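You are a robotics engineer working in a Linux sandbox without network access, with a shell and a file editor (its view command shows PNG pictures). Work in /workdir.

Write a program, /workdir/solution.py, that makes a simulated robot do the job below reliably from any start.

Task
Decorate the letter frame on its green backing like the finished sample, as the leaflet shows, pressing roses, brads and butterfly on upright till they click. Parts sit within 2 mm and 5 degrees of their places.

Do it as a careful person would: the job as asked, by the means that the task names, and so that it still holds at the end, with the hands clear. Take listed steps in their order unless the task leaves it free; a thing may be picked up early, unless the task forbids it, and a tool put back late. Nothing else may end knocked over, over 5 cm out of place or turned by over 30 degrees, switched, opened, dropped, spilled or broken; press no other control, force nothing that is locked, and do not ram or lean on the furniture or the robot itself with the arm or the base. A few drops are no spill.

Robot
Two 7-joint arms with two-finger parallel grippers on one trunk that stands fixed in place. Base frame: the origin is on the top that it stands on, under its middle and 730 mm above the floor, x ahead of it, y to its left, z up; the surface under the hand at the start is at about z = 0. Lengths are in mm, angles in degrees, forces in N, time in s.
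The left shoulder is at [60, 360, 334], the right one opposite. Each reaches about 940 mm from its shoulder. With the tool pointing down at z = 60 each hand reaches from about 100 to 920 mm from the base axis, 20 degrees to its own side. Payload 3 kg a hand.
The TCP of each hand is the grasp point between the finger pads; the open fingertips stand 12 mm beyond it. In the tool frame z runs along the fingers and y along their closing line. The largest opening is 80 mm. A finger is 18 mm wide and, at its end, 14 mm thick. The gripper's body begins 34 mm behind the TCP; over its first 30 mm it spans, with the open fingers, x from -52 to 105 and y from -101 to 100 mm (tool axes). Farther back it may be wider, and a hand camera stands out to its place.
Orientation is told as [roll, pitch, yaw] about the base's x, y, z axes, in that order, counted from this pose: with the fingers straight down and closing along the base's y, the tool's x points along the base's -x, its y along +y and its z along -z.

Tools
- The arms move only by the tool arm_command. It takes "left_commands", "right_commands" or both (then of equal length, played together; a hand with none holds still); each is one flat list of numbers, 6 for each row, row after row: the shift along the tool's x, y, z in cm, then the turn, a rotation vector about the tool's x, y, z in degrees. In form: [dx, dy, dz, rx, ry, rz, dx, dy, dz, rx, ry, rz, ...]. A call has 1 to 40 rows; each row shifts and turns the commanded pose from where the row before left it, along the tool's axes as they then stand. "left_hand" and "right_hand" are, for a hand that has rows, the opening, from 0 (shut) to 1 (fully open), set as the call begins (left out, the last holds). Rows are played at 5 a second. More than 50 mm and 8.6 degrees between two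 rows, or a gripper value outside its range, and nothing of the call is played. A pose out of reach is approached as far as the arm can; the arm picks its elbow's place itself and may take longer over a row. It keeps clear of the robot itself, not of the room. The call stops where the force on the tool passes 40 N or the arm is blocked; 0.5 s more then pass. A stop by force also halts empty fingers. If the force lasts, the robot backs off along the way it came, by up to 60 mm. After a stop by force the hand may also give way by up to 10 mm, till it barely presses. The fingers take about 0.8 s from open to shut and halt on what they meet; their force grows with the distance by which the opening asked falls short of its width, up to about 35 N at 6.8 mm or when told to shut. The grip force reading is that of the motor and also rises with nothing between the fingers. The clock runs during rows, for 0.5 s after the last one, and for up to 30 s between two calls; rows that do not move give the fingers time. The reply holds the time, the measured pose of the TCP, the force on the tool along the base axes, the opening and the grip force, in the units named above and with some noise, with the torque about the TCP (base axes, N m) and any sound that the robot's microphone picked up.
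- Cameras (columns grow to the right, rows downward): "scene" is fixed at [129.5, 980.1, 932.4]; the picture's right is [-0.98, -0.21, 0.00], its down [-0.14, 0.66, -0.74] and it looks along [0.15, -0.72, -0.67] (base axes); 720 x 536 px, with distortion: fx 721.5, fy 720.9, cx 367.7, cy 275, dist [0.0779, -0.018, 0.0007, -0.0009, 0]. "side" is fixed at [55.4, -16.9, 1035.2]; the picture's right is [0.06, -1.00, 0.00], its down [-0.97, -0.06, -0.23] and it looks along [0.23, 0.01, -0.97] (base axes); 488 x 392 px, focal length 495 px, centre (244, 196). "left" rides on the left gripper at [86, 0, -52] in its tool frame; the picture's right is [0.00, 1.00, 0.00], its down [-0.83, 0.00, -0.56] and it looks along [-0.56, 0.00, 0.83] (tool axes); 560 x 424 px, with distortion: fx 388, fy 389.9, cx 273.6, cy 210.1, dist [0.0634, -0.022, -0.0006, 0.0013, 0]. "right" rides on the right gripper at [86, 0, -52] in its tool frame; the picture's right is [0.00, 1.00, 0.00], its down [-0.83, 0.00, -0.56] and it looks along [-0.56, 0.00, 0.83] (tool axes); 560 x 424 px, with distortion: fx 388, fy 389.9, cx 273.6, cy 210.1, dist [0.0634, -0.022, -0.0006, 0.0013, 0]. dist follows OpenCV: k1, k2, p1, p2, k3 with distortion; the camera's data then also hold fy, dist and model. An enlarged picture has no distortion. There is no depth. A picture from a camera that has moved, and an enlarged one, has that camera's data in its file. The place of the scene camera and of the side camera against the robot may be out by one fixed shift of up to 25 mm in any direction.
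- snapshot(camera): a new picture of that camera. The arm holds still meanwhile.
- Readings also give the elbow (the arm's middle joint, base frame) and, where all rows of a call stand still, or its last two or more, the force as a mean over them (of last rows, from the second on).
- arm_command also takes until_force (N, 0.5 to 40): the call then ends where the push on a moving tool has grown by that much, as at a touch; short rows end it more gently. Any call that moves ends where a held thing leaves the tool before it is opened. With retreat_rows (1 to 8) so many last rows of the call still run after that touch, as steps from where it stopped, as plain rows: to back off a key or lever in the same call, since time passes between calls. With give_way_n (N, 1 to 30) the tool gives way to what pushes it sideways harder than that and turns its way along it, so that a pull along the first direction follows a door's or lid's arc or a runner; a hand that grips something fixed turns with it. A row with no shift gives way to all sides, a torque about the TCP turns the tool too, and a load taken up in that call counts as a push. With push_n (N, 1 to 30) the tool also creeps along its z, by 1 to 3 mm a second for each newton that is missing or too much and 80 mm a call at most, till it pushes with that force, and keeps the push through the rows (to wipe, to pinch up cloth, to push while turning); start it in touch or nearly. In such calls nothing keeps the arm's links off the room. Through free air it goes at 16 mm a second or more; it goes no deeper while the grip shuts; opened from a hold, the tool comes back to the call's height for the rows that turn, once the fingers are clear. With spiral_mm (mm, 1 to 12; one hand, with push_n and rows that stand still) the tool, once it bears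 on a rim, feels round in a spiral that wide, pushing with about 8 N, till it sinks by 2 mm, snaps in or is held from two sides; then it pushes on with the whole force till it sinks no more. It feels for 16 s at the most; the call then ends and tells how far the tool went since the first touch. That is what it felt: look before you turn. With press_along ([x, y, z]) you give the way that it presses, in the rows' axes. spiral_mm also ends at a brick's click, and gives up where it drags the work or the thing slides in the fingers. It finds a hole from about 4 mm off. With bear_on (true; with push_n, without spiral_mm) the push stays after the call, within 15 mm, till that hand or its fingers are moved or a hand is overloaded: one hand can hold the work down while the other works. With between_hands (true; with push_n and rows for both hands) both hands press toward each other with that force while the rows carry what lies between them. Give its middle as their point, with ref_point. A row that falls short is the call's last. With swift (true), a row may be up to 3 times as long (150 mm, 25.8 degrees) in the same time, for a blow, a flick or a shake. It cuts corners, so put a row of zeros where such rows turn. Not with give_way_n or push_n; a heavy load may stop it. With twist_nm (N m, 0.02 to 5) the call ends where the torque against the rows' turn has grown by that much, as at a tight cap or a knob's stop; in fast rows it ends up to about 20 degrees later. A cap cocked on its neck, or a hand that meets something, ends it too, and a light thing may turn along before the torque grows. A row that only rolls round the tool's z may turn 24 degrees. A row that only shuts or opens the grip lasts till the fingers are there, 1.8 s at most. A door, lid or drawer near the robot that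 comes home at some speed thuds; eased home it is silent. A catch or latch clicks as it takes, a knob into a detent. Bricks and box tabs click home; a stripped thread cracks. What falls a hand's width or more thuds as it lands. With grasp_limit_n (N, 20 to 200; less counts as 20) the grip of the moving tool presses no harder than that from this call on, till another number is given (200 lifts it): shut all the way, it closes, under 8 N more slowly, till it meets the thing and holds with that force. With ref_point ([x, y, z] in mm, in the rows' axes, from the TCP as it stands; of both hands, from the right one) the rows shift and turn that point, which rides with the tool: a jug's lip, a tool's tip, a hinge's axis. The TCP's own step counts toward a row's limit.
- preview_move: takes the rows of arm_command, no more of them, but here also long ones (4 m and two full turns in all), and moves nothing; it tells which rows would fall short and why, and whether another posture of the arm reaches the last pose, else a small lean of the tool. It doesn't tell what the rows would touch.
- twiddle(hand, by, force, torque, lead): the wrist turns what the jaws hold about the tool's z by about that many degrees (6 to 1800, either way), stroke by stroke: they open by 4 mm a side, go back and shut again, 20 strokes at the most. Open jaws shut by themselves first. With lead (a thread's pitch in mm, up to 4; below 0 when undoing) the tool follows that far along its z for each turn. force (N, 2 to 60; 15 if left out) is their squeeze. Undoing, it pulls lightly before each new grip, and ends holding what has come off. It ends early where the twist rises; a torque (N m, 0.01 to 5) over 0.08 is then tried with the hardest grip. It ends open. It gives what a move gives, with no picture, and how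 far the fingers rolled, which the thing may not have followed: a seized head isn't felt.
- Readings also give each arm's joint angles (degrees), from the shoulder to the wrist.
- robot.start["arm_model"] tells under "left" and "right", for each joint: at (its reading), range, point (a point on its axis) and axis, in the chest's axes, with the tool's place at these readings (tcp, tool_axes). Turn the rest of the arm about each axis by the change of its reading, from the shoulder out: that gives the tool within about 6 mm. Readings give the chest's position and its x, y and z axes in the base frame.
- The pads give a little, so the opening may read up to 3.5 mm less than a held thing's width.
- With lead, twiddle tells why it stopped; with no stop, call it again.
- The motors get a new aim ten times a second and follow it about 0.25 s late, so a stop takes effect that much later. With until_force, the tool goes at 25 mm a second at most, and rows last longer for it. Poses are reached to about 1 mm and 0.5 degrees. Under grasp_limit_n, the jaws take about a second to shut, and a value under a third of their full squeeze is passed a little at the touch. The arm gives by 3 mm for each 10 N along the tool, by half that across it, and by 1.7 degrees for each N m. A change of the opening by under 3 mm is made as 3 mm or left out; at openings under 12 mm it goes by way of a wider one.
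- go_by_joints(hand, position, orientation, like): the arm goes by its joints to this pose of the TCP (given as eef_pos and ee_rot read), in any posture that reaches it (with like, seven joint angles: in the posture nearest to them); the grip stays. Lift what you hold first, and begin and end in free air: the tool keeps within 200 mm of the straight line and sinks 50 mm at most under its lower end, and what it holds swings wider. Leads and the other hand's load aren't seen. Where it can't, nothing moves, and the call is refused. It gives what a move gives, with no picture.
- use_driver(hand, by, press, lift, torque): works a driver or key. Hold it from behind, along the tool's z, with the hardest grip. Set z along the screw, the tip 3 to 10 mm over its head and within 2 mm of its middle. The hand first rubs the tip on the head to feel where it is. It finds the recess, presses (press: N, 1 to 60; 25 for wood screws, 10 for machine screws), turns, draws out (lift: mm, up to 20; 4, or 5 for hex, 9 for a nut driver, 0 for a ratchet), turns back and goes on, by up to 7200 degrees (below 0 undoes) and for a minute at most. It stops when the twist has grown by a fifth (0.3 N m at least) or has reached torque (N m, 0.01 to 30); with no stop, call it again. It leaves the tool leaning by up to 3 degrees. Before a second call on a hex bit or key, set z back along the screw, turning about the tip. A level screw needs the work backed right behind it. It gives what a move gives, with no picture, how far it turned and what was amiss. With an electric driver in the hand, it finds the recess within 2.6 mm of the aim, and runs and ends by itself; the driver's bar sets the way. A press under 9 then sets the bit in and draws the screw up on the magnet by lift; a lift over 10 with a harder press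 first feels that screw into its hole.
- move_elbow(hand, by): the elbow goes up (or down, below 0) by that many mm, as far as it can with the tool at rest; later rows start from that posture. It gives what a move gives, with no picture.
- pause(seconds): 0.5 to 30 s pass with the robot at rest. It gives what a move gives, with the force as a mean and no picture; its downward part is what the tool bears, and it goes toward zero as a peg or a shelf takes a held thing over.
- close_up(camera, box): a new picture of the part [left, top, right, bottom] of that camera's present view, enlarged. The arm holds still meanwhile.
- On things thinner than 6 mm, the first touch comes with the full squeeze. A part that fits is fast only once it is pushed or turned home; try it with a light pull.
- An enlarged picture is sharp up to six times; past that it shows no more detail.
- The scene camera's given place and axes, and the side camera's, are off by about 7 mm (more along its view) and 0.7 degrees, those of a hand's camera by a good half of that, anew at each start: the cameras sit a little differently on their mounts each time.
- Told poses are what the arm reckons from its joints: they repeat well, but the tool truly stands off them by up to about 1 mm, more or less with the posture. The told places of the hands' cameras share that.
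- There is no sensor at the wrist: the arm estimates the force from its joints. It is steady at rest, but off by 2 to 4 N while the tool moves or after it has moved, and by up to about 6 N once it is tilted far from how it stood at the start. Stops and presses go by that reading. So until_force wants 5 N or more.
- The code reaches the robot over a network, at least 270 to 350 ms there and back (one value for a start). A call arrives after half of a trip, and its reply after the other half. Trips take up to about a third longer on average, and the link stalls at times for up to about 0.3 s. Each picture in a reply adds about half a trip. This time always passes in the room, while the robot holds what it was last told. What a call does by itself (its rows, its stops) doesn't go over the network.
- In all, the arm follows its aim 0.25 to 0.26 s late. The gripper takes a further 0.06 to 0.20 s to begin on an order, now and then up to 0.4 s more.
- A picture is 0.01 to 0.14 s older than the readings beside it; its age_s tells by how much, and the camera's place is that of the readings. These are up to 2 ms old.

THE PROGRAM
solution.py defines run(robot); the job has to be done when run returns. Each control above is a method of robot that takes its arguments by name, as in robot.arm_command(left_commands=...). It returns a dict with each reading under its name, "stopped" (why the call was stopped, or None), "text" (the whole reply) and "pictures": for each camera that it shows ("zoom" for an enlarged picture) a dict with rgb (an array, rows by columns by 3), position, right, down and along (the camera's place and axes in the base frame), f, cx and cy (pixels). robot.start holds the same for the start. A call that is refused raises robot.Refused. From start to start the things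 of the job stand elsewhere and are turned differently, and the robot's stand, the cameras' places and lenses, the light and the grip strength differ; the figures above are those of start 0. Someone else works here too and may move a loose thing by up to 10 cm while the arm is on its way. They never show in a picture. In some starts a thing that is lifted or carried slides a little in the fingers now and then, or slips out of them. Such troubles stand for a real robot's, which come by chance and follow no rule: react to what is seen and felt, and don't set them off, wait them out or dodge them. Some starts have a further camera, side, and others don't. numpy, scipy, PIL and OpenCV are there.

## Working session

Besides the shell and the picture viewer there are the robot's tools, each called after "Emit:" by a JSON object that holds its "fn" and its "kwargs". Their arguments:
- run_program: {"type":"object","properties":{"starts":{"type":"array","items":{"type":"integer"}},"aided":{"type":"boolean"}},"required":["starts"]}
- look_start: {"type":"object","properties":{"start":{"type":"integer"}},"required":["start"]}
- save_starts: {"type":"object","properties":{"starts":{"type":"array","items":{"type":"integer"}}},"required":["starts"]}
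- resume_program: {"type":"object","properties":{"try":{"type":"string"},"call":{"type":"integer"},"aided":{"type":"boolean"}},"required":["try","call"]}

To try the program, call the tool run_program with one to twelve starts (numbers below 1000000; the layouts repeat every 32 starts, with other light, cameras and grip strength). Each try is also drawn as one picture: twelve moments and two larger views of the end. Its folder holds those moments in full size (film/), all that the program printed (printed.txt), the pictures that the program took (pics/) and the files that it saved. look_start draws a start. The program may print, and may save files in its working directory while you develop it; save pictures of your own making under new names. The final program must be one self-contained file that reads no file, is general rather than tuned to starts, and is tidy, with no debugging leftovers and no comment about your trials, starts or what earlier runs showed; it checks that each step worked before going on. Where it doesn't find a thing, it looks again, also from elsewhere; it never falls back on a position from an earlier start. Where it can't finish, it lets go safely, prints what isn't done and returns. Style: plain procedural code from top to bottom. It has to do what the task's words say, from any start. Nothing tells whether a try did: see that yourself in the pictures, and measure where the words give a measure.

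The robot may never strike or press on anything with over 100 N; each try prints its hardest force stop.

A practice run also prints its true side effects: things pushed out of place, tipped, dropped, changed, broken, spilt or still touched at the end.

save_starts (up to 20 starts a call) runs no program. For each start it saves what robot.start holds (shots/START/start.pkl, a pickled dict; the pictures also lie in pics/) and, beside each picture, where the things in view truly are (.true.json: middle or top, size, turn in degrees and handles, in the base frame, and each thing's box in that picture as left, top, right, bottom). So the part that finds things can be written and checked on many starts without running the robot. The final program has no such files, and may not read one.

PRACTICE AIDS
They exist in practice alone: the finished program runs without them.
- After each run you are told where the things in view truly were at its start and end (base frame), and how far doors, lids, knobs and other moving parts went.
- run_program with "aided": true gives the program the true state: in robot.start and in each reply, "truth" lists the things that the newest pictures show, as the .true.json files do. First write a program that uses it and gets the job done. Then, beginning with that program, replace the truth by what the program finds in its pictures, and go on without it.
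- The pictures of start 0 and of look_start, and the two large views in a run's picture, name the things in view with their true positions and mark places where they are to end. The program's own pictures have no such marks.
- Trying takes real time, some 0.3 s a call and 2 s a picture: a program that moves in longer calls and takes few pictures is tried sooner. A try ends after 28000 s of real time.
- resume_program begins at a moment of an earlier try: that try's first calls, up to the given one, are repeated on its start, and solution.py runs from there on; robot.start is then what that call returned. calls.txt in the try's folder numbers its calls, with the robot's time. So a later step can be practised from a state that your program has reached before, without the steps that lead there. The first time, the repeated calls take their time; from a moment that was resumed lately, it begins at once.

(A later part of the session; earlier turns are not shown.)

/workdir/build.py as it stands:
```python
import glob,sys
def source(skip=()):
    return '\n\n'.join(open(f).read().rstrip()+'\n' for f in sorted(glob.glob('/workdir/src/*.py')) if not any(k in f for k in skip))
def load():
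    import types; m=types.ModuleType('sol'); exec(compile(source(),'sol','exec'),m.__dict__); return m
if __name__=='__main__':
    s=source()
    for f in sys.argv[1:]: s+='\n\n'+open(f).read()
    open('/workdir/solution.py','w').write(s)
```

```bash
cd /workdir
for s in 71 49 88 129 143 151 156 159 130 131 139 149; do echo "== $s"; grep -nE "Setback|leant|DRIFT|REFUSED|MISSING|no click|Not done|All parts|turned" runs/032_start$s/log.txt | cut -c1-220; done
```

```text
== 71
81:Setback: the frame has slipped out of the fingers
156:DRIFT left [32.0,-5.0,22.0,153.0,3.0,32.0,46.0] [33.0,10.0,20.0,154.0,-11.0,17.0,58.0] [29.0,10.0,24.0,154.0,-15.0,17.0,60.0] gaps [97.0,102.0]
184:DRIFT left [29.0,-6.0,12.0,155.0,2.0,32.0,39.0] [30.0,8.0,11.0,157.0,-5.0,16.0,45.0] [35.0,8.0,6.0,157.0,-3.0,15.0,44.0] gaps [114.0,110.0]
478:Setback: there is no settled way to grip the brass brad
719:DRIFT left [47.0,21.0,28.0,142.0,-27.0,22.0,104.0] [53.0,28.0,20.0,139.0,-35.0,17.0,109.0] [58.0,28.0,16.0,140.0,-29.0,15.0,104.0] gaps [48.0,35.0]
807:DRIFT left [23.0,3.0,21.0,141.0,-1.0,37.0,15.0] [25.0,14.0,18.0,144.0,-10.0,23.0,21.0] [20.0,14.0,22.0,144.0,-13.0,24.0,24.0] gaps [123.0,131.0]
862:All parts are in place.
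== 49
133:REFUSED go_by_joints it found no way there; nothing moved {'hand': 'right', 'position': [274.54465091805207, -126.06623378806081, 167.85536593714355], 'orientation': [0.13471779826509692, 0.18036861246463806, 173.899
138:DRIFT right [13.0,-28.0,42.0,169.0,31.0,36.0,-148.0] [-5.0,-1.0,53.0,169.0,10.0,11.0,-136.0] [-10.0,-0.0,56.0,169.0,0.0,11.0,-128.0] gaps [100.0,105.0]
145:DRIFT right [10.0,15.0,22.0,162.0,-54.0,7.0,-88.0] [-14.0,-1.0,60.0,170.0,0.0,11.0,-129.0] [-12.0,-2.0,61.0,169.0,9.0,13.0,-135.0] gaps [102.0,95.0]
169:DRIFT right [49.0,-2.0,-4.0,150.0,-0.0,32.0,45.0] [49.0,11.0,-3.0,152.0,2.0,17.0,45.0] [54.0,11.0,-7.0,152.0,4.0,17.0,43.0] gaps [90.0,85.0]
743:All parts are in place.
== 88
405:DRIFT left [20.0,24.0,13.0,133.0,-14.0,24.0,37.0] [24.0,31.0,9.0,131.0,-14.0,19.0,48.0] [25.0,31.0,8.0,131.0,-14.0,19.0,48.0] gaps [13.0,13.0]
541:Setback: the steel brad is not where it was seen
852:All parts are in place.
== 129
38:REFUSED go_by_joints it found no way there; nothing moved {'hand': 'right', 'position': [333.16530138287953, -224.94395414141476, 127.80751451100832], 'orientation': [0.0, 0.0, 50.0], 'like': [-91.97922614508367, 43.4
102:Setback: the frame does not sit on its pegs
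141:Setback: the curled swirl has slipped out of the fingers
147:Setback: there is no way to grip the curled swirl
152:Setback: there is no way to grip the curled swirl
157:Setback: there is no way to grip the curled swirl
162:Setback: there is no way to grip the curled swirl
167:Setback: there is no way to grip the curled swirl
172:Setback: there is no way to grip the curled swirl
231:Setback: there is no way to grip the curled swirl
236:Setback: there is no way to grip the curled swirl
241:Setback: there is no way to grip the curled swirl
253:    raise Setback(f"there is no way to grip the {part.kind}")
254:<run_path>.Setback: there is no way to grip the curled swirl
== 143
39:REFUSED go_by_joints it found no way there; nothing moved {'hand': 'right', 'position': [334.2355495324022, -224.50246134473824, 127.80751451100832], 'orientation': [0.0, 0.0, 50.0], 'like': [-91.6873258441675, 43.358
41:DRIFT right [-68.0,22.0,87.0,161.0,-34.0,42.0,32.0] [-96.0,33.0,107.0,168.0,-59.0,38.0,16.0] [-99.0,30.0,110.0,169.0,-54.0,35.0,12.0] gaps [103.0,104.0]
101:Setback: there is no way to grip the curled swirl
133:Setback: the curled swirl has slipped out of the fingers
141:Setback: there is no way to grip the curled swirl
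146:Setback: there is no way to grip the curled swirl
151:Setback: there is no way to grip the curled swirl
161:Setback: there is no way to grip the curled swirl
166:Setback: there is no way to grip the curled swirl
176:Setback: there is no way to grip the curled swirl
183:Setback: there is no way to grip the curled swirl
187:Setback: there is no way to grip the curled swirl
191:Setback: there is no way to grip the curled swirl
203:    raise Setback(f"there is no way to grip the {part.kind}")
204:<run_path>.Setback: there is no way to grip the curled swirl
== 151
170:Setback: the long swirl has slid in the fingers
197:Setback: the long swirl has slipped out of the fingers
268:Setback: the letter has slipped out of the fingers
339:Setback: the butterfly has slipped out of the fingers
358:Setback: the butterfly has slipped out of the fingers
488:Setback: the collar has missed its peg
507:Setback: the collar is not where it was seen
566:SEAT pearl [70.0,78.0,8.0] t 845.5 real 1816 cpu 122 call 496 OK [0.0,0.0,0.0] yaw 0.4 tilt 0.0 [0.0,0.0,0.4] s0.77 gave no click
611:SEAT pearl [47.0,89.0,8.0] t 906.9 real 2016 cpu 124 call 535 OK [0.0,0.0,0.0] yaw 0.0 tilt 0.0 [0.0,0.0,0.0] s0.72 gave no click
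1000:DRIFT left [39.0,-2.0,12.0,147.0,1.0,35.0,81.0] [41.0,11.0,12.0,148.0,-6.0,21.0,87.0] [46.0,11.0,6.0,148.0,-3.0,21.0,86.0] gaps [92.0,85.0]
1029:Not done: the pearl at [70.0, 78.0] gave no click; the pearl at [47.0, 89.0] gave no click
== 156
208:DRIFT left [18.0,3.0,-9.0,154.0,1.0,76.0,3.0] [18.0,11.0,-9.0,161.0,3.0,62.0,1.0] [13.0,11.0,-5.0,160.0,2.0,61.0,2.0] gaps [74.0,72.0]
269:REFUSED go_by_joints it found no way there; nothing moved {'hand': 'left', 'position': [213.95841024394988, -323.46140034064035, 154.84045989302865], 'orientation': [0.3708233569504201, -0.22215331490867907, -125.061
271:DRIFT left [24.0,0.0,18.0,102.0,-13.0,81.0,-16.0] [50.0,43.0,34.0,90.0,-28.0,55.0,-32.0] [33.0,58.0,60.0,88.0,-53.0,66.0,-21.0] gaps [54.0,132.0]
345:DRIFT left [26.0,28.0,12.0,126.0,-11.0,28.0,59.0] [25.0,34.0,12.0,124.0,-18.0,23.0,46.0] [25.0,34.0,12.0,124.0,-17.0,24.0,46.0] gaps [12.0,12.0]
483:Setback: the brass brad is not where it was seen
510:DRIFT left [13.0,-7.0,25.0,154.0,21.0,53.0,-158.0] [14.0,9.0,25.0,156.0,18.0,35.0,-157.0] [9.0,9.0,29.0,156.0,16.0,35.0,-156.0] gaps [130.0,135.0]
624:Setback: the brass brad is not where it was seen
647:Setback: the brass brad is not where it was seen
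743:SEAT brass brad [-20.0,-75.0,8.0] t 1191.0 real 2141 cpu 164 call 628 MISSING 
848:DRIFT left [22.0,-4.0,24.0,150.0,2.0,33.0,-105.0] [22.0,12.0,20.0,150.0,-13.0,19.0,-96.0] [26.0,12.0,16.0,150.0,-11.0,19.0,-98.0] gaps [125.0,120.0]
898:DRIFT left [36.0,6.0,34.0,142.0,-5.0,33.0,51.0] [45.0,19.0,25.0,144.0,-25.0,21.0,69.0] [49.0,18.0,21.0,143.0,-22.0,21.0,67.0] gaps [68.0,60.0]
1017:Setback: the cream rose does not sit on its pegs
1023:    raise Setback(f"the {part.kind} does not sit on its pegs")
1024:<run_path>.Setback: the cream rose does not sit on its pegs
== 159
129:REFUSED go_by_joints it found no way there; nothing moved {'hand': 'right', 'position': [304.8280542077366, -179.95007059387086, 165.73180195885516], 'orientation': [-0.00175009792162922, -0.12970842141734554, -6.236
134:DRIFT right [2.0,-31.0,45.0,171.0,36.0,38.0,18.0] [-9.0,-6.0,57.0,173.0,30.0,10.0,24.0] [-12.0,-5.0,58.0,174.0,24.0,10.0,28.0] gaps [88.0,90.0]
141:DRIFT right [-56.0,-32.0,118.0,163.0,88.0,28.0,-16.0] [-34.0,-26.0,92.0,169.0,69.0,28.0,-2.0] [-33.0,-27.0,91.0,168.0,69.0,29.0,-2.0] gaps [12.0,12.0]
318:DRIFT left [-17.0,17.0,87.0,150.0,-32.0,34.0,97.0] [18.0,26.0,49.0,147.0,-53.0,25.0,115.0] [22.0,24.0,46.0,148.0,-48.0,22.0,111.0] gaps [66.0,68.0]
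322:DRIFT left [22.0,24.0,46.0,148.0,-48.0,22.0,111.0] [32.0,31.0,34.0,144.0,-61.0,19.0,121.0] [48.0,26.0,20.0,146.0,-43.0,12.0,109.0] gaps [44.0,45.0]
326:DRIFT left [48.0,26.0,20.0,146.0,-43.0,13.0,109.0] [25.0,-0.0,49.0,152.0,1.0,28.0,74.0] [30.0,-0.0,44.0,152.0,0.0,28.0,74.0] gaps [49.0,49.0]
438:DRIFT left [44.0,13.0,22.0,154.0,-19.0,15.0,99.0] [53.0,22.0,11.0,151.0,-30.0,8.0,108.0] [58.0,22.0,8.0,152.0,-21.0,7.0,101.0] gaps [58.0,47.0]
456:Setback: the pearl is not where it was seen
468:DRIFT right [79.0,-5.0,-12.0,157.0,-2.0,29.0,57.0] [80.0,10.0,-9.0,158.0,7.0,12.0,52.0] [79.0,10.0,-8.0,158.0,6.0,12.0,52.0] gaps [10.0,10.0]
472:DRIFT right [79.0,10.0,-8.0,158.0,6.0,12.0,52.0] [75.0,20.0,-3.0,155.0,11.0,5.0,49.0] [75.0,20.0,-3.0,155.0,10.0,5.0,49.0] gaps [9.0,10.0]
580:SEAT pearl [70.0,78.0,8.0] t 887.2 real 1586 cpu 99 call 501 MISSING 
1009:REFUSED go_by_joints it found no way there; nothing moved {'hand': 'right', 'position': [357.3820416324031, -416.20211910649834, 153.91643624017553], 'orientation': [-0.2774891403239031, -0.5523626415291564, 29.8194
1016:DRIFT right [-39.0,-26.0,37.0,172.0,31.0,32.0,-61.0] [-56.0,-0.0,48.0,175.0,14.0,4.0,-37.0] [-91.0,-33.0,101.0,167.0,82.0,32.0,-82.0] gaps [114.0,48.0]
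1058:Not done: the pearl at [70.0, 78.0] is missing
== 130
276:REFUSED go_by_joints it found no way there; nothing moved {'hand': 'left', 'position': [253.1630569584645, -360.06879583381027, 154.64578920019935], 'orientation': [0.4282253562006268, 1.1067616001339382, -129.918057
278:DRIFT left [17.0,-19.0,12.0,115.0,-8.0,106.0,-16.0] [52.0,52.0,34.0,74.0,-31.0,64.0,-40.0] [48.0,55.0,41.0,73.0,-38.0,66.0,-37.0] gaps [53.0,71.0]
346:Setback: the collar has slid in the fingers
366:Setback: the collar is not where it was seen
422:Setback: the collar has slid in the fingers
429:DRIFT left [23.0,1.0,21.0,149.0,-1.0,30.0,15.0] [26.0,15.0,16.0,150.0,-14.0,16.0,25.0] [31.0,14.0,12.0,150.0,-11.0,16.0,23.0] gaps [124.0,117.0]
440:Setback: the collar is not where it was seen
480:Setback: the collar has slid in the fingers
501:Setback: the collar is not where it was seen
547:Setback: the collar has slid in the fingers
568:Setback: the collar is not where it was seen
608:Setback: the collar has slid in the fingers
625:Setback: the collar is not where it was seen
771:Setback: the collar has slid in the fingers
780:    raise Setback(f"the {part.kind} has slid in the fingers")
781:<run_path>.Setback: the collar has slid in the fingers
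== 131
104:DRIFT left [60.0,1.0,-17.0,145.0,-0.0,34.0,-92.0] [57.0,15.0,-15.0,145.0,9.0,21.0,-101.0] [62.0,15.0,-18.0,145.0,12.0,21.0,-103.0] gaps [83.0,76.0]
277:Setback: the collar has missed its peg
359:DRIFT right [22.0,24.0,55.0,130.0,-33.0,40.0,104.0] [34.0,35.0,42.0,128.0,-46.0,33.0,114.0] [38.0,33.0,39.0,128.0,-41.0,31.0,110.0] gaps [40.0,33.0]
363:DRIFT right [38.0,33.0,39.0,128.0,-41.0,31.0,110.0] [43.0,39.0,32.0,126.0,-47.0,28.0,115.0] [54.0,35.0,22.0,127.0,-33.0,23.0,106.0] gaps [46.0,27.0]
410:DRIFT right [61.0,33.0,10.0,126.0,-47.0,21.0,100.0] [53.0,15.0,22.0,132.0,-30.0,32.0,85.0] [53.0,15.0,22.0,131.0,-30.0,32.0,85.0] gaps [11.0,11.0]
490:DRIFT right [69.0,20.0,0.0,153.0,0.0,7.0,9.0] [69.0,-2.0,-0.0,153.0,0.0,28.0,9.0] [68.0,-1.0,1.0,153.0,0.0,28.0,9.0] gaps [14.0,14.0]
709:DRIFT left [42.0,5.0,12.0,159.0,-5.0,15.0,15.0] [46.0,15.0,6.0,157.0,-13.0,7.0,20.0] [50.0,15.0,4.0,158.0,-8.0,8.0,17.0] gaps [84.0,78.0]
720:REFUSED go_by_joints it found no way there; nothing moved {'hand': 'left', 'position': [212.89929330792032, -347.98469713530403, 154.5460517916759], 'orientation': [-1.5744296297725466, -1.0944154075626231, -139.9204
722:DRIFT left [52.0,21.0,18.0,119.0,-10.0,43.0,-21.0] [59.0,45.0,25.0,81.0,-18.0,58.0,-53.0] [32.0,78.0,80.0,76.0,-75.0,84.0,-33.0] gaps [25.0,133.0]
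727:DRIFT left [32.0,78.0,80.0,76.0,-75.0,84.0,-33.0] [18.0,93.0,80.0,89.0,-78.0,61.0,-37.0] [20.0,85.0,73.0,89.0,-69.0,55.0,-39.0] gaps [148.0,146.0]
732:DRIFT left [20.0,85.0,73.0,89.0,-69.0,55.0,-39.0] [23.0,88.0,70.0,86.0,-71.0,52.0,-39.0] [24.0,85.0,67.0,86.0,-67.0,49.0,-41.0] gaps [114.0,114.0]
822:DRIFT left [41.0,-6.0,7.0,152.0,2.0,35.0,32.0] [41.0,6.0,7.0,155.0,-2.0,20.0,35.0] [48.0,7.0,1.0,155.0,0.0,20.0,34.0] gaps [97.0,92.0]
848:All parts are in place.
== 139
84:DRIFT right [5.0,3.0,31.0,145.0,-4.0,32.0,-51.0] [8.0,17.0,23.0,146.0,-20.0,20.0,-41.0] [4.0,18.0,27.0,146.0,-24.0,20.0,-38.0] gaps [85.0,84.0]
102:Setback: the curled swirl does not show as it should
126:DRIFT right [17.0,4.0,24.0,142.0,-3.0,34.0,-136.0] [20.0,19.0,19.0,139.0,-15.0,24.0,-128.0] [15.0,20.0,24.0,139.0,-20.0,24.0,-126.0] gaps [131.0,131.0]
152:REFUSED go_by_joints it found no way there; nothing moved {'hand': 'right', 'position': [304.9737776837983, -178.92117900359403, 167.11389202683412], 'orientation': [-0.34360664952735603, 0.09356678838310677, -6.2061
157:DRIFT right [-97.0,38.0,121.0,169.0,-49.0,45.0,76.0] [-79.0,11.0,102.0,171.0,-49.0,16.0,78.0] [-76.0,9.0,102.0,172.0,-41.0,14.0,72.0] gaps [104.0,105.0]
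165:DRIFT right [6.0,13.0,16.0,166.0,-64.0,5.0,93.0] [0.0,-7.0,46.0,176.0,27.0,9.0,27.0] [-5.0,-7.0,51.0,174.0,23.0,12.0,31.0] gaps [91.0,87.0]
211:DRIFT right [40.0,28.0,23.0,140.0,-37.0,18.0,-48.0] [26.0,8.0,44.0,144.0,-10.0,31.0,-66.0] [26.0,8.0,45.0,144.0,-10.0,31.0,-66.0] gaps [14.0,15.0]
339:Setback: there is no settled way to grip the pearl
410:DRIFT right [20.0,-4.0,7.0,151.0,1.0,33.0,21.0] [20.0,9.0,6.0,154.0,-3.0,18.0,25.0] [14.0,10.0,12.0,154.0,-7.0,17.0,27.0] gaps [135.0,134.0]
526:Setback: the fingers did not get down to the steel brad
644:REFUSED go_by_joints it found no way there; nothing moved {'hand': 'left', 'position': [218.2624818042214, -341.5918276581447, 155.31793307135408], 'orientation': [-0.5724425664758743, -2.9855829954071087, 148.609234
646:DRIFT left [24.0,18.0,41.0,132.0,-20.0,36.0,-179.0] [57.0,46.0,27.0,81.0,-20.0,61.0,-124.0] [34.0,68.0,69.0,77.0,-61.0,77.0,-108.0] gaps [33.0,131.0]
888:DRIFT right [-11.0,9.0,-9.0,140.0,8.0,76.0,4.0] [-10.0,13.0,-8.0,151.0,11.0,62.0,2.0] [-6.0,13.0,-12.0,151.0,12.0,62.0,1.0] gaps [117.0,117.0]
999:DRIFT right [-10.0,9.0,-11.0,141.0,8.0,75.0,3.0] [-9.0,12.0,-10.0,151.0,11.0,61.0,2.0] [-4.0,12.0,-14.0,151.0,12.0,61.0,1.0] gaps [120.0,120.0]
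1092:SEAT pink rose [60.0,40.0,16.0] t 1624.3 real 3019 cpu 168 call 912 MISSING 
1135:Not done: the pink rose at [60.0, 40.0] is missing
== 149
460:Setback: the steel brad does not sit on its pegs
507:REFUSED go_by_joints it found no way there; nothing moved {'hand': 'left', 'position': [343.52663488446524, 421.08189339542275, 152.06066607890872], 'orientation': [-0.20961724452833613, 0.4270918501311961, 41.365512
513:DRIFT left [30.0,-35.0,-57.0,172.0,-48.0,40.0,61.0] [53.0,-4.0,-77.0,174.0,-38.0,8.0,57.0] [44.0,-12.0,-70.0,174.0,-45.0,16.0,60.0] gaps [116.0,123.0]
514:Setback: the arm did not get to its place
523:REFUSED go_by_joints it found no way there; nothing moved {'hand': 'left', 'position': [337.92478634722715, 389.42965941190545, 152.1518077226951], 'orientation': [-6.083050490775773, -2.2501152145364887, -116.228970
549:REFUSED go_by_joints it found no way there; nothing moved {'hand': 'left', 'position': [376.60174902421954, 389.99654300300733, 152.96026970306178], 'orientation': [1.2508320450325414, 0.02965400886195811, -11.074184
555:DRIFT left [-127.0,41.0,109.0,166.0,-60.0,48.0,25.0] [-103.0,25.0,77.0,165.0,-72.0,26.0,41.0] [-74.0,5.0,59.0,170.0,-30.0,9.0,13.0] gaps [105.0,105.0]
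560:DRIFT left [-74.0,5.0,59.0,170.0,-30.0,9.0,13.0] [-49.0,21.0,23.0,160.0,-82.0,9.0,33.0] [-45.0,19.0,21.0,161.0,-77.0,7.0,30.0] gaps [115.0,122.0]
576:DRIFT left [48.0,14.0,4.0,160.0,-6.0,6.0,114.0] [45.0,3.0,8.0,163.0,-0.0,15.0,109.0] [53.0,3.0,1.0,162.0,1.0,15.0,109.0] gaps [95.0,92.0]
662:DRIFT right [24.0,21.0,54.0,132.0,-27.0,39.0,104.0] [36.0,32.0,40.0,130.0,-42.0,31.0,116.0] [43.0,29.0,34.0,130.0,-34.0,29.0,111.0] gaps [30.0,19.0]
666:DRIFT right [43.0,29.0,34.0,130.0,-34.0,29.0,111.0] [48.0,36.0,28.0,128.0,-40.0,25.0,115.0] [62.0,32.0,15.0,129.0,-23.0,21.0,104.0] gaps [34.0,9.0]
786:All parts are in place.
```

```bash
cd /workdir && cat ctx.sh lg.sh; sed -n '85,150p' runs/032_start129/log.txt | cut -c1-250
```

```text
#!/bin/bash
# ctx.sh run line before after
sed -n "$(($2-$3)),$(($2+${4:-0}))p" /workdir/runs/*$1/log.txt | grep -v '^ident.*None' | sed 's/hardest press[^:]*: [0-9]* N//;s/stops so far: [0-9]*\(, the hardest at [0-9]* N\)\?//;s/; the commanded pose is now the measured one//;s/\.0\([],]\)/\1/g;s/(the readings are from after the stop)//;s/head pan, tilt: \[[^]]*\]//;s/{.*}//;s/stopped in row [0-9]* ([a-z ]*): the force on the tool changed.*/TOUCH/;s/  */ /g' | cut -c1-${W:-170}; echo --
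#!/bin/bash
# lg.sh run 'from-pattern' nlines [skip]
awk -v pat="$2" '$0~pat{f=1} f' /workdir/runs/*$1/log.txt | grep -v '^ident.*None' | sed 's/hardest press[^:]*: [0-9]* N//;s/stops so far: [0-9]*\(, the hardest at [0-9]* N\)\?//;s/; the commanded pose is now the measured one//;s/\.0\([],]\)/\1/g;s/(the readings are from after the stop)//;s/  */ /g' | tail -n +$((${4:-0}+1)) | head -$3 | cut -c1-${W:-230}
hold 44 frame shift [-0.04,0.01,0.13] turn [-0.1,-0.0,-0.0] s0.89 at [3.9,-60.0,12.8] axis [0.003,-0.002,-1.0]
goal [354.1,-143.9,26.9]
  [94] t176.2 arm r [354.1,-143.4,30.1] [-0.4,0.4,-0.2] F[0.2,-0.1,0.9] o43.6/23.3  {'until_force': 8.0} stopped in row 14 (right hand): the force on the tool changed by as much as was asked; the commanded pose now lies on the row's line, as far alon
  [95] t177.9 arm r [354.0,-143.6,30.0] [-0.2,0.1,-0.2] F[-2.6,-0.1,0.5] o43.6/23.2  {'until_force': 8.0} stopped in row 3 (right hand): the force on the tool changed by as much as was asked; the commanded pose now lies on the row's line, as far alon
  [96] t179.4 arm r [355.1,-143.9,38.4] [0.3,0.1,-0.5] F[-0.3,0.3,-0.2] o43.6/23.4   
  [97] t181.3 arm r [354.8,-143.9,33.4] [0.3,0.1,-0.5] F[0.9,-0.2,0.2] o43.6/24.1  {'until_force': 8.0} stopped in row 5 (right hand): the force on the tool changed by as much as was asked; the commanded pose now lies on the row's line, as far along 
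  [98] t182.8 arm r [355.1,-143.8,33.1] [0.1,0.0,-0.5] F[-0.4,0.0,0.7] o43.6/23.5  {'until_force': 8.0} stopped in row 3 (right hand): the force on the tool changed by as much as was asked; the commanded pose now lies on the row's line, as far along 
  [99] t184.1 arm r [353.3,-143.9,38.0] [0.1,0.0,-0.5] F[1.8,-0.9,0.3] o43.6/23.7   
  [100] t186.1 arm r [352.7,-144.1,33.4] [-0.1,-0.1,-0.6] F[-0.8,-1.1,0.6] o43.6/23.7  {'until_force': 8.0} stopped in row 5 (right hand): the force on the tool changed by as much as was asked; the commanded pose now lies on the row's line, as far al
  [101] t187.7 arm r [353.2,-143.9,32.6] [-0.7,0.2,-0.1] F[1.2,0.6,2.0] o43.6/23.4  {'until_force': 8.0} stopped in row 3 (right hand): the force on the tool changed by as much as was asked; the commanded pose now lies on the row's line, as far along
  [102] t189.0 arm r [354.6,-143.3,39.3] [0.3,0.3,-0.6] F[0.9,-0.4,1.6] o43.6/23.2   
  [103] t191.4 arm r [354.8,-142.8,29.3] [0.0,0.6,-0.6] F[-0.7,0.0,2.8] o43.6/24.6  {'until_force': 8.0} stopped in row 7 (right hand): the force on the tool changed by as much as was asked; the commanded pose now lies on the row's line, as far along
  [104] t193.1 arm r [354.3,-143.2,29.3] [0.5,0.2,-0.6] F[-0.8,-0.9,2.6] o49.6/0.1  {'right_hand': 0.62} 
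  [105] t195.4 arm r [353.6,-144.3,79.4] [1.1,-0.3,-0.7] F[0.4,-0.8,0.2] o49.6/0.0   
  [107] t197.7 arm r [368.1,-145.3,145.3] [1.1,-0.3,-0.7] F[-0.7,0.7,0.6] o49.6/0.1   
measure [45, 46] frame [349.4,-203.6,17.9] yaw -90.7 tilt 2.2 s0.81 moved [-0.59,-0.3,1.51] [0.0,1.7,-0.2]
inspect frame [348.8,-203.6,17.7] yaw -90.7 tilt 1.7 s0.79 [1.0,7.0,0.4] 
Setback: the frame does not sit on its pegs
  [109] t200.6 arm r [368.2,-145.3,145.1] [1.1,-0.3,-0.6] F[-0.8,0.6,0.4] o57.6/0.2  {'right_hand': 0.72} 
plan frame right [353.9,-143.7,31.3] yaw -1 lean 2 w 44 cost 1.1 direct
  [110] t202.2 go_ r [371.4,-143.9,161.0] [0.3,1.7,-0.6] F[0.6,-1.2,1.1] o57.6/0.1 [32,-9,3,159,3,32,33]  
  [111] t203.4 arm r [371.2,-143.9,160.8] [0.3,1.7,-0.6] F[0.8,-1.2,0.9] o57.6/0.1   
plan frame right [353.6,-143.6,31.6] yaw -1 lean 1 w 44 cost -6.9 direct
  [113] t206.1 arm r [353.9,-143.3,76.7] [0.3,1.4,-0.6] F[1.3,0.4,2.0] o52.8/0.0  {'right_hand': 0.66} 
measure [47, 48] frame [349.5,-203.5,17.8] yaw -90.7 tilt 2.1 s0.83 moved [0.87,0.01,-0.03] [-0.2,0.9,-0.1]
plan frame right [354.7,-143.6,31.3] yaw -1 lean 2 w 44 cost -12.9 direct
  [115] t210.5 arm r [355.2,-142.8,31.4] [0.2,1.9,-0.6] F[1.2,-1.4,1.6] o52.8/0.2  {'until_force': 8.0, 'right_hand': 0.66} 
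  [116] t213.4 arm r [355.2,-143.1,31.4] [0.2,2.2,-0.7] F[2.4,-1.5,2.0] o43.6/23.7  {'grasp_limit_n': 25, 'right_hand': 0.0} 
hold 49 frame shift [-0.02,-0.0,-0.16] turn [-0.2,0.0,0.0] s0.92 at [4.3,-60.0,13.2] axis [0.001,-0.002,-1.0]
  [118] t216.3 arm r [372.3,-143.8,144.5] [0.2,2.1,-0.7] F[-0.4,-0.1,0.1] o43.6/23.6   
  [119] t217.6 go_ r [368.9,-143.5,157.1] [-0.1,0.1,-0.4] F[0.9,-1.1,-0.8] o43.6/23.9 [30,-9,5,160,2,30,34]  
  [120] t218.7 arm r [369.0,-143.5,157.0] [-0.1,0.2,-0.4] F[0.8,-1.0,-0.6] o43.6/23.8   
base [50] backing [349.02,-204.92,14.0] -89.44 moved [-0.57,-0.49,0.02] s0.72
  [122] t221.1 arm r [352.7,-144.1,72.2] [-0.2,0.1,0.6] F[0.8,-0.3,1.7] o43.6/23.4   
base [50, 51] backing [349.16,-204.56,13.99] -89.7 moved [0.14,0.35,-0.01] s0.56
hold 52 frame shift [-0.03,0.03,0.12] turn [-0.0,0.0,-0.0] s0.91 at [4.2,-60.0,13.4] axis [0.0,-0.002,-1.0]
goal [353.2,-144.0,27.4]
  [125] t226.0 arm r [353.7,-143.7,27.2] [0.1,0.0,0.1] F[0.1,0.4,3.7] o43.6/23.7  {'until_force': 8.0} 
  [126] t227.7 arm r [353.7,-143.8,26.4] [0.0,0.0,0.1] F[0.9,-0.1,0.8] o49.6/0.1  {'right_hand': 0.62} 
  [127] t229.6 arm r [353.9,-143.1,76.2] [0.1,0.0,0.1] F[0.0,0.2,1.6] o49.6/0.0   
  [129] t231.9 arm r [369.0,-143.5,144.8] [0.1,0.0,0.1] F[-0.5,-0.4,0.2] o49.6/0.1   
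measure [53, 54] frame [349.3,-204.4,13.6] yaw -89.8 tilt 0.3 s0.83 moved [-0.11,-0.18,0.02] [-0.1,-0.2,0.1]
inspect frame [349.3,-204.4,13.6] yaw -89.8 tilt 0.2 s0.83 [0.2,1.0,0.1] 
SEAT frame [0.0,0.0,0.0] t 231.9 real 565 cpu 63 call 130 OK [0.0,0.0,0.0] yaw -0.1 tilt 0.0 [0.0,0.0,0.1] s0.83 
plan curled swirl right [168.8,-440.9,23.3] yaw -71 lean 54 w 28.5 cost 28.6 STAGE
  [131] t236.6 go_ r [190.8,-504.1,127.0] [0.0,53.9,-70.9] F[1.5,-2.8,-0.6] o49.6/0.0 [1,2,-58,158,12,75,4]  
  [132] t237.8 arm r [190.8,-504.0,126.9] [0.0,54.0,-70.9] F[1.4,-3.2,-0.7] o49.6/0.1   
ident 55 1 [163.0,-425.0,0.0] curled swirl [163.7,-422.6,1.0] yaw -162.1 tilt 22.2 m89 s0.76 o0.08
plan curled swirl right [168.8,-440.0,23.2] yaw -70 lean 54 w 28.5 cost 24.5 STAGE
  [134] t240.4 arm r [175.3,-458.7,63.8] [0.1,54.1,-70.3] F[-0.9,-2.0,2.9] o37.6/0.1  {'right_hand': 0.47} 
measure [55, 56] curled swirl [164.1,-423.6,4.7] yaw -160.9 tilt 24.7 s0.76 moved [-0.43,0.47,-1.5] [0.5,0.6,-0.1]
plan curled swirl right [168.4,-439.5,22.7] yaw -71 lean 54 w 28.5 cost 19.2 STAGE
  [136] t244.9 arm r [168.2,-439.6,22.9] [0.1,54.1,-70.8] F[-0.5,-2.2,2.2] o37.6/0.1  {'until_force': 8.0, 'right_hand': 0.47} 
  [137] t248.4 arm r [168.6,-439.3,25.5] [-0.5,54.1,-71.2] F[0.6,-0.9,9.3] o10.8/21.1  {'grasp_limit_n': 25, 'right_hand': 0.0} 
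hold 57 curled swirl shift [-2.09,0.2,2.16] turn [6.9,-16.8,9.6] s0.37 at [-9.9,0.5,26.8] axis [0.912,-0.229,-0.341]
  [139] t251.0 arm r [175.6,-459.7,81.3] [-0.3,54.1,-71.1] F[0.8,-1.9,1.5] o0.0/21.7   stopped in row 5 (right hand): the held thing left the tool; the commanded pose is now the measured one STOP
Setback: the curled swirl has slipped out of the fingers
  [140] t252.7 arm r [175.5,-459.8,81.3] [-0.3,54.2,-71.0] F[0.8,-1.9,1.0] o8.0/0.0  {'right_hand': 0.1} 
  [141] t254.5 arm r [188.1,-499.2,133.5] [-0.3,54.2,-71.0] F[0.8,-2.7,0.5] o8.0/0.2   
  [142] t256.9 go_ r [214.1,-476.8,339.1] [-0.1,34.0,-24.2] F[1.2,-1.5,1.7] o8.0/0.1 [-14,-44,-16,154,-10,104,3]  
  [143] t258.0 arm r [214.1,-476.8,338.7] [-0.1,33.9,-24.1] F[1.4,-0.9,1.4] o8.0/0.1   
ident 59 11 [163.0,-429.0,0.0] curled swirl [151.6,-401.1,-0.1] yaw -37.8 tilt 1.5 m40 s0.50 o0.07
Setback: there is no way to grip the curled swirl
  [146] t264.1 arm r [214.1,-476.8,338.7] [-0.1,33.9,-24.1] F[1.3,-1.0,1.2] o16.0/0.1  {'right_hand': 0.2} 
  [147] t265.5 go_ r [192.9,-411.4,338.9] [-0.4,33.9,-15.2] F[0.5,-1.6,1.3] o16.0/0.0 [-8,-55,-8,160,-5,108,4]  
  [148] t266.6 arm r [193.1,-411.6,338.9] [-0.2,34.0,-15.2] F[0.5,-1.5,1.2] o16.0/0.1   
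```

```bash
cd /workdir && grep LOOSE runs/032_start143/log.txt | tail -1; sed -n '96,142p' runs/032_start143/log.txt | cut -c1-250; cat vw.py rj.py montage.py
```

```text
LOOSE 17 [('frame', '[408.0,135.0,6.0]', 0, 691), ('butterfly', '[164.0,149.0,6.0]', 5, 118), ('steel brad', '[286.0,170.0,0.0]', 3, 47), ('steel brad', '[159.0,71.0,0.0]', 0, 48), ('teal rose', '[157.0,-117.0,0.0]', 1, 90), ('brass brad', '[215.0,-252.0,6.0]', 0, 54), ('collar', '[185.0,-201.0,6.0]', 1, 163), ('pearl', '[441.0,-75.0,6.0]', 9, 28), ('pearl', '[484.0,-165.0,6.0]', 2, 27), ('collar', '[292.0,-452.0,6.0]', 2, 169), ('teal rose', '[158.0,-455.0,-0.0]', 1, 87), ('pink rose', '[239.0,-522.0,6.0]', 1, 118), ('cream rose', '[343.0,-570.0,4.0]', 38, 90), ('teal rose', '[252.0,-366.0,6.0]', 2, 94), ('long swirl', '[390.0,-449.0,6.0]', 1, 107), ('curled swirl', '[169.0,-281.0,0.0]', 13, 63), ('letter', '[383.0,-357.0,6.0]', 1, 250)]
  [103] t194.2 arm r [355.9,-144.3,81.1] [-0.2,0.1,-0.3] F[-0.9,0.3,-0.3] o49.6/0.1   
  [105] t196.3 arm r [370.7,-144.1,145.2] [-0.2,0.2,-0.3] F[-0.6,-0.6,0.8] o49.6/0.0   
measure [51, 52] frame [350.5,-205.0,13.3] yaw -90.4 tilt 0.2 s0.73 moved [-0.78,0.71,-3.09] [0.2,-0.3,0.1]
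inspect frame [350.5,-205.0,13.3] yaw -90.4 tilt 0.2 s0.73 [0.5,1.2,0.1] 
SEAT frame [0.0,0.0,0.0] t 196.3 real 530 cpu 76 call 106 OK [0.0,0.0,0.0] yaw -0.1 tilt 0.0 [0.0,0.0,0.1] s0.73 
Setback: there is no way to grip the curled swirl
  [107] t199.3 arm r [370.7,-144.1,145.1] [-0.2,0.1,-0.3] F[-0.7,-0.6,0.8] o57.5/0.1  {'right_hand': 0.72} 
  [108] t201.3 go_ r [303.1,-186.6,236.8] [-6.7,15.9,20.5] F[0.0,0.1,0.8] o57.5/0.0 [26,-27,11,158,2,66,12]  
  [109] t203.2 go_ r [199.8,-252.1,339.1] [-0.1,33.8,41.9] F[0.5,-0.8,2.2] o57.5/0.1 [29,-47,9,156,2,104,-9]  
  [110] t204.2 arm r [199.9,-252.0,339.0] [-0.1,34.0,41.8] F[0.7,-0.6,2.2] o57.5/0.0   
ident 54 11 [165.0,-257.0,0.0] curled swirl [167.1,-281.2,0.2] yaw -170.8 tilt 5.4 m72 s0.67 o0.06
plan curled swirl right [170.1,-293.1,20.8] yaw 56 lean 49 w 25.8 cost 101.8 STAGE
  [113] t210.4 go_ r [273.7,-295.1,299.3] [-36.2,44.2,9.2] F[-0.4,-2.9,4.2] o57.5/0.2 [6,-24,27,150,-13,101,6]  
  [114] t212.5 go_ r [232.2,-327.5,163.5] [-56.4,67.8,3.9] F[0.4,-3.1,3.4] o57.5/0.0 [-19,15,55,154,-30,99,22]  
  [115] t214.8 go_ r [197.6,-234.6,128.1] [-3.9,49.2,56.1] F[0.0,-2.4,2.8] o57.5/0.0 [-49,57,87,157,-47,98,39]  
  [116] t215.8 arm r [197.6,-234.7,128.0] [-4.0,49.3,56.1] F[0.0,-2.2,2.9] o57.5/0.0   
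ident 55 1 [167.0,-281.0,0.0] curled swirl [166.7,-283.9,0.7] yaw -169.6 tilt 11.5 m56 s0.58 o0.02
ident 55 11 [167.0,-281.0,0.0] curled swirl [166.7,-283.9,0.7] yaw -169.6 tilt 11.5 m56 s0.58 o0.02
plan curled swirl left [164.7,-283.0,19.6] yaw 6 lean 43 w 55.3 cost 125.7 STAGE
  [118] t221.8 go_ r [353.2,-344.1,226.8] [-46.9,51.6,-12.0] F[-0.8,-3.0,3.1] o57.5/0.0 [-25,7,44,136,-23,102,19]  
  [119] t224.2 go_ r [339.3,-359.4,608.5] [-0.1,-0.2,0.0] F[-0.7,0.8,0.6] o57.5/0.1 [-0,-42,0,115,0,107,0]  
  [120] t226.1 go_ l [444.1,144.4,424.8] [0.3,15.0,-11.2] F[-1.0,-0.1,0.4] o79.9/0.1 [16,-12,11,116,6,91,14]  
  [121] t228.7 go_ l [220.6,-265.1,130.3] [-5.6,42.5,6.2] F[-1.3,0.8,-0.3] o79.9/0.0 [37,43,34,100,25,54,57]  
  [122] t229.8 arm l [220.9,-264.9,130.4] [-5.7,42.5,6.1] F[-0.8,1.6,-0.2] o79.9/0.0   
ident 56 1 [166.0,-284.0,0.0] curled swirl [169.4,-283.2,0.7] yaw -170.4 tilt 10.0 m60 s0.60 o0.04
plan curled swirl left [173.9,-294.1,22.7] yaw 60 lean 54 w 25.8 cost 86.6 STAGE
  [124] t233.5 go_ l [207.7,-235.9,126.0] [-0.3,53.9,59.3] F[0.4,-1.2,1.2] o79.9/0.1 [54,27,18,122,98,33,39]  
  [125] t234.6 arm l [207.8,-235.9,126.2] [-0.3,53.9,59.2] F[0.8,-0.7,0.7] o79.9/0.1   
ident 57 1 [169.0,-283.0,0.0] curled swirl [169.6,-283.0,0.8] yaw -169.6 tilt 11.7 m59 s0.59 o0.05
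plan curled swirl left [174.0,-293.7,22.7] yaw 60 lean 54 w 25.8 cost 41.9 STAGE
  [127] t237.1 arm l [184.3,-275.6,62.7] [0.0,53.9,60.1] F[0.3,-1.2,0.3] o35.0/0.0  {'left_hand': 0.44} 
measure [57, 58] curled swirl [170.9,-282.3,5.1] yaw -169.8 tilt 24.0 s0.87 moved [0.34,0.25,1.47] [0.0,-0.9,0.3]
plan curled swirl left [174.4,-293.5,22.7] yaw 60 lean 54 w 25.8 cost 35.5 STAGE
  [129] t241.5 arm l [175.0,-293.0,24.4] [-0.2,53.4,60.0] F[0.7,0.5,4.8] o35.0/0.1  {'until_force': 8.0, 'left_hand': 0.44} 
  [130] t244.6 arm l [173.6,-294.3,26.0] [0.0,54.3,60.5] F[-0.6,-1.5,9.7] o13.3/22.6  {'grasp_limit_n': 25, 'left_hand': 0.0} 
hold 59 curled swirl shift [-0.08,0.21,-0.27] turn [0.0,4.9,0.2] s0.41 at [-22.3,8.7,4.9] axis [0.869,0.307,-0.388]
  [132] t246.6 arm l [175.4,-290.6,55.6] [-0.2,54.2,60.4] F[0.1,-1.0,-0.6] o0.0/31.9   stopped in row 4 (left hand): the held thing left the tool; the commanded pose is now the measured one STOP
Setback: the curled swirl has slipped out of the fingers
  [133] t248.3 arm l [175.5,-291.0,55.9] [-0.3,54.2,60.4] F[-0.1,-1.2,-0.2] o8.2/0.1  {'left_hand': 0.1} 
  [134] t250.6 arm l [202.0,-243.6,132.9] [-0.3,54.2,60.4] F[-0.3,-0.7,0.3] o8.2/0.1   
  [135] t253.0 go_ l [419.3,-60.8,443.9] [-41.5,19.2,-5.7] F[-0.3,-1.7,1.1] o8.2/0.1 [31,-8,6,118,49,68,20]  
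  [136] t255.2 go_ l [340.1,360.3,608.5] [-0.1,0.0,-0.2] F[-0.7,-1.1,0.3] o8.2/0.0 [0,-42,-0,115,0,107,-0]  
  [137] t257.4 go_ r [207.4,-263.0,338.4] [-0.2,34.0,38.9] F[0.5,-2.0,3.9] o57.5/0.0 [18,-48,16,156,4,104,-14]  
  [138] t258.4 arm r [207.6,-262.9,338.8] [-0.2,33.9,38.8] F[0.4,-2.1,3.9] o57.5/0.1   
ident 61 11 [167.0,-317.0,0.0] curled swirl [157.5,-288.8,0.5] yaw -172.9 tilt 1.2 m78 s0.70 o0.04
Setback: there is no way to grip the curled swirl
  [141] t264.3 arm r [207.6,-263.0,338.7] [-0.2,33.9,38.8] F[0.6,-2.1,3.9] o65.6/0.1  {'right_hand': 0.82} 
import build,pickle,cv2,glob,numpy as np,sys
from montage import montage
S=build.load(); globals().update({k:v for k,v in S.__dict__.items() if not k.startswith('__')})
np.set_printoptions(suppress=True,linewidth=170,precision=2)
_C={}
def rundir(r): return sorted(glob.glob(f'/workdir/runs/*{r}'))[-1]
def raws(r):
    if r not in _C:
        f=open(rundir(r)+'/views.pkl','rb'); L={}
        while True:
            try: d=pickle.load(f); L[d['n']]=d
            except EOFError: break
        _C[r]=L
    return _C[r]
def V(r,n):
    d=raws(r)[n]; A=CAMERA_AXES@d['tool'][1].T
    v=view_of(dict(rgb=cv2.imdecode(d['png'],1),f=d['f'],cx=d['centre'][0],cy=d['centre'][1],right=A[0],down=A[1],along=A[2]),d['fix'],d['cast'],d['tool'][0],d['opening']); v.n=n; v.hand=d['hand']; return v
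def pic(v,parts=(),text=None):
    im=np.ascontiguousarray(v.rgb[...,::-1]).copy()
    for g in parts:
        px,n,d=expected_edges(v,SHAPES[g.kind],g.p,g.R)
        for q,r in zip(px,d): cv2.circle(im,tuple(np.round(np.clip(q,-999,999)*8).astype(int).tolist()),7,(255,255,0) if r else (255,0,0),-1,cv2.LINE_AA,3)
    cv2.putText(im,str(v.n if text is None else text),(4,20),0,.7,(255,255,255),2); return im
def desc(p): return f'{p.kind} {p.p.round(1)} yaw {heading(p.R[:,0]):.1f} tilt {tilt_of(p.R):.1f}'+(f' m{p.merit:.0f} s{p.share:.2f} o{p.off:.2f}' if hasattr(p,'share') else '')
def P(kind,p,yaw=0,R=None): return SimpleNamespace(kind=kind,p=np.array(p,float),R=turn(2,yaw) if R is None else R)
if __name__=='__main__':
    r=sys.argv[1]; ns=[int(a) for a in sys.argv[2:]]
    cv2.imwrite('v/a.png',montage([pic(V(r,n)) for n in ns],min(3,len(ns)),1 if len(ns)<3 else .75))
from vw import *
def job_at(r,n,hand='right'):
    d=raws(r)[n]
    job=SimpleNamespace(backing=SimpleNamespace(kind='backing',p=d['backing'][0],R=d['backing'][1]),fixed_cameras=[],load={h:NO_LOAD for h in HANDS},calibrated=list(HANDS),hand=hand,failures=[],
      loose=[SimpleNamespace(kind=k,p=p,R=R,merit=50) for k,p,R in d['parts']],
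      seats=[SimpleNamespace(kind=k,base=b,place=np.array(p,float),rise=r,part=None,detours=0) for k,b,p,r in DESIGN],now={h+'_joint angles':REST for h in HANDS})
    for s,(k,p,R) in zip(job.seats,d['seated']): s.part=SimpleNamespace(kind=k,p=p,R=R)
    return job
def lean_of(R): return np.degrees(np.arctan2(R[2,0],-R[2,2]))
def showplan(p): print(p.hand,p.p.round(1),'yaw',round(heading(-p.R[:,0])),'lean',round(lean_of(p.R)),'w',round(p.width,1),'cost',round(p.cost,1),'direct' if p.turns is not None else 'STAGE')
import sys,cv2,numpy as np
def montage(ims,cols,scale=1.0):
    ims=[cv2.resize(i,None,fx=scale,fy=scale,interpolation=cv2.INTER_AREA if scale<1 else cv2.INTER_CUBIC) for i in ims]
    h=max(i.shape[0] for i in ims);w=max(i.shape[1] for i in ims)
    rows=(len(ims)+cols-1)//cols
    o=np.zeros((rows*h,cols*w,3),np.uint8)
    for k,i in enumerate(ims):
        if i.ndim==2:i=cv2.cvtColor(i,cv2.COLOR_GRAY2BGR)
        o[k//cols*h:k//cols*h+i.shape[0],k%cols*w:k%cols*w+i.shape[1]]=i
    return o
if __name__=='__main__':
    out,cols,scale=sys.argv[1],int(sys.argv[2]),float(sys.argv[3])
    cv2.imwrite(out,montage([cv2.imread(f) for f in sys.argv[4:]],cols,scale))
```

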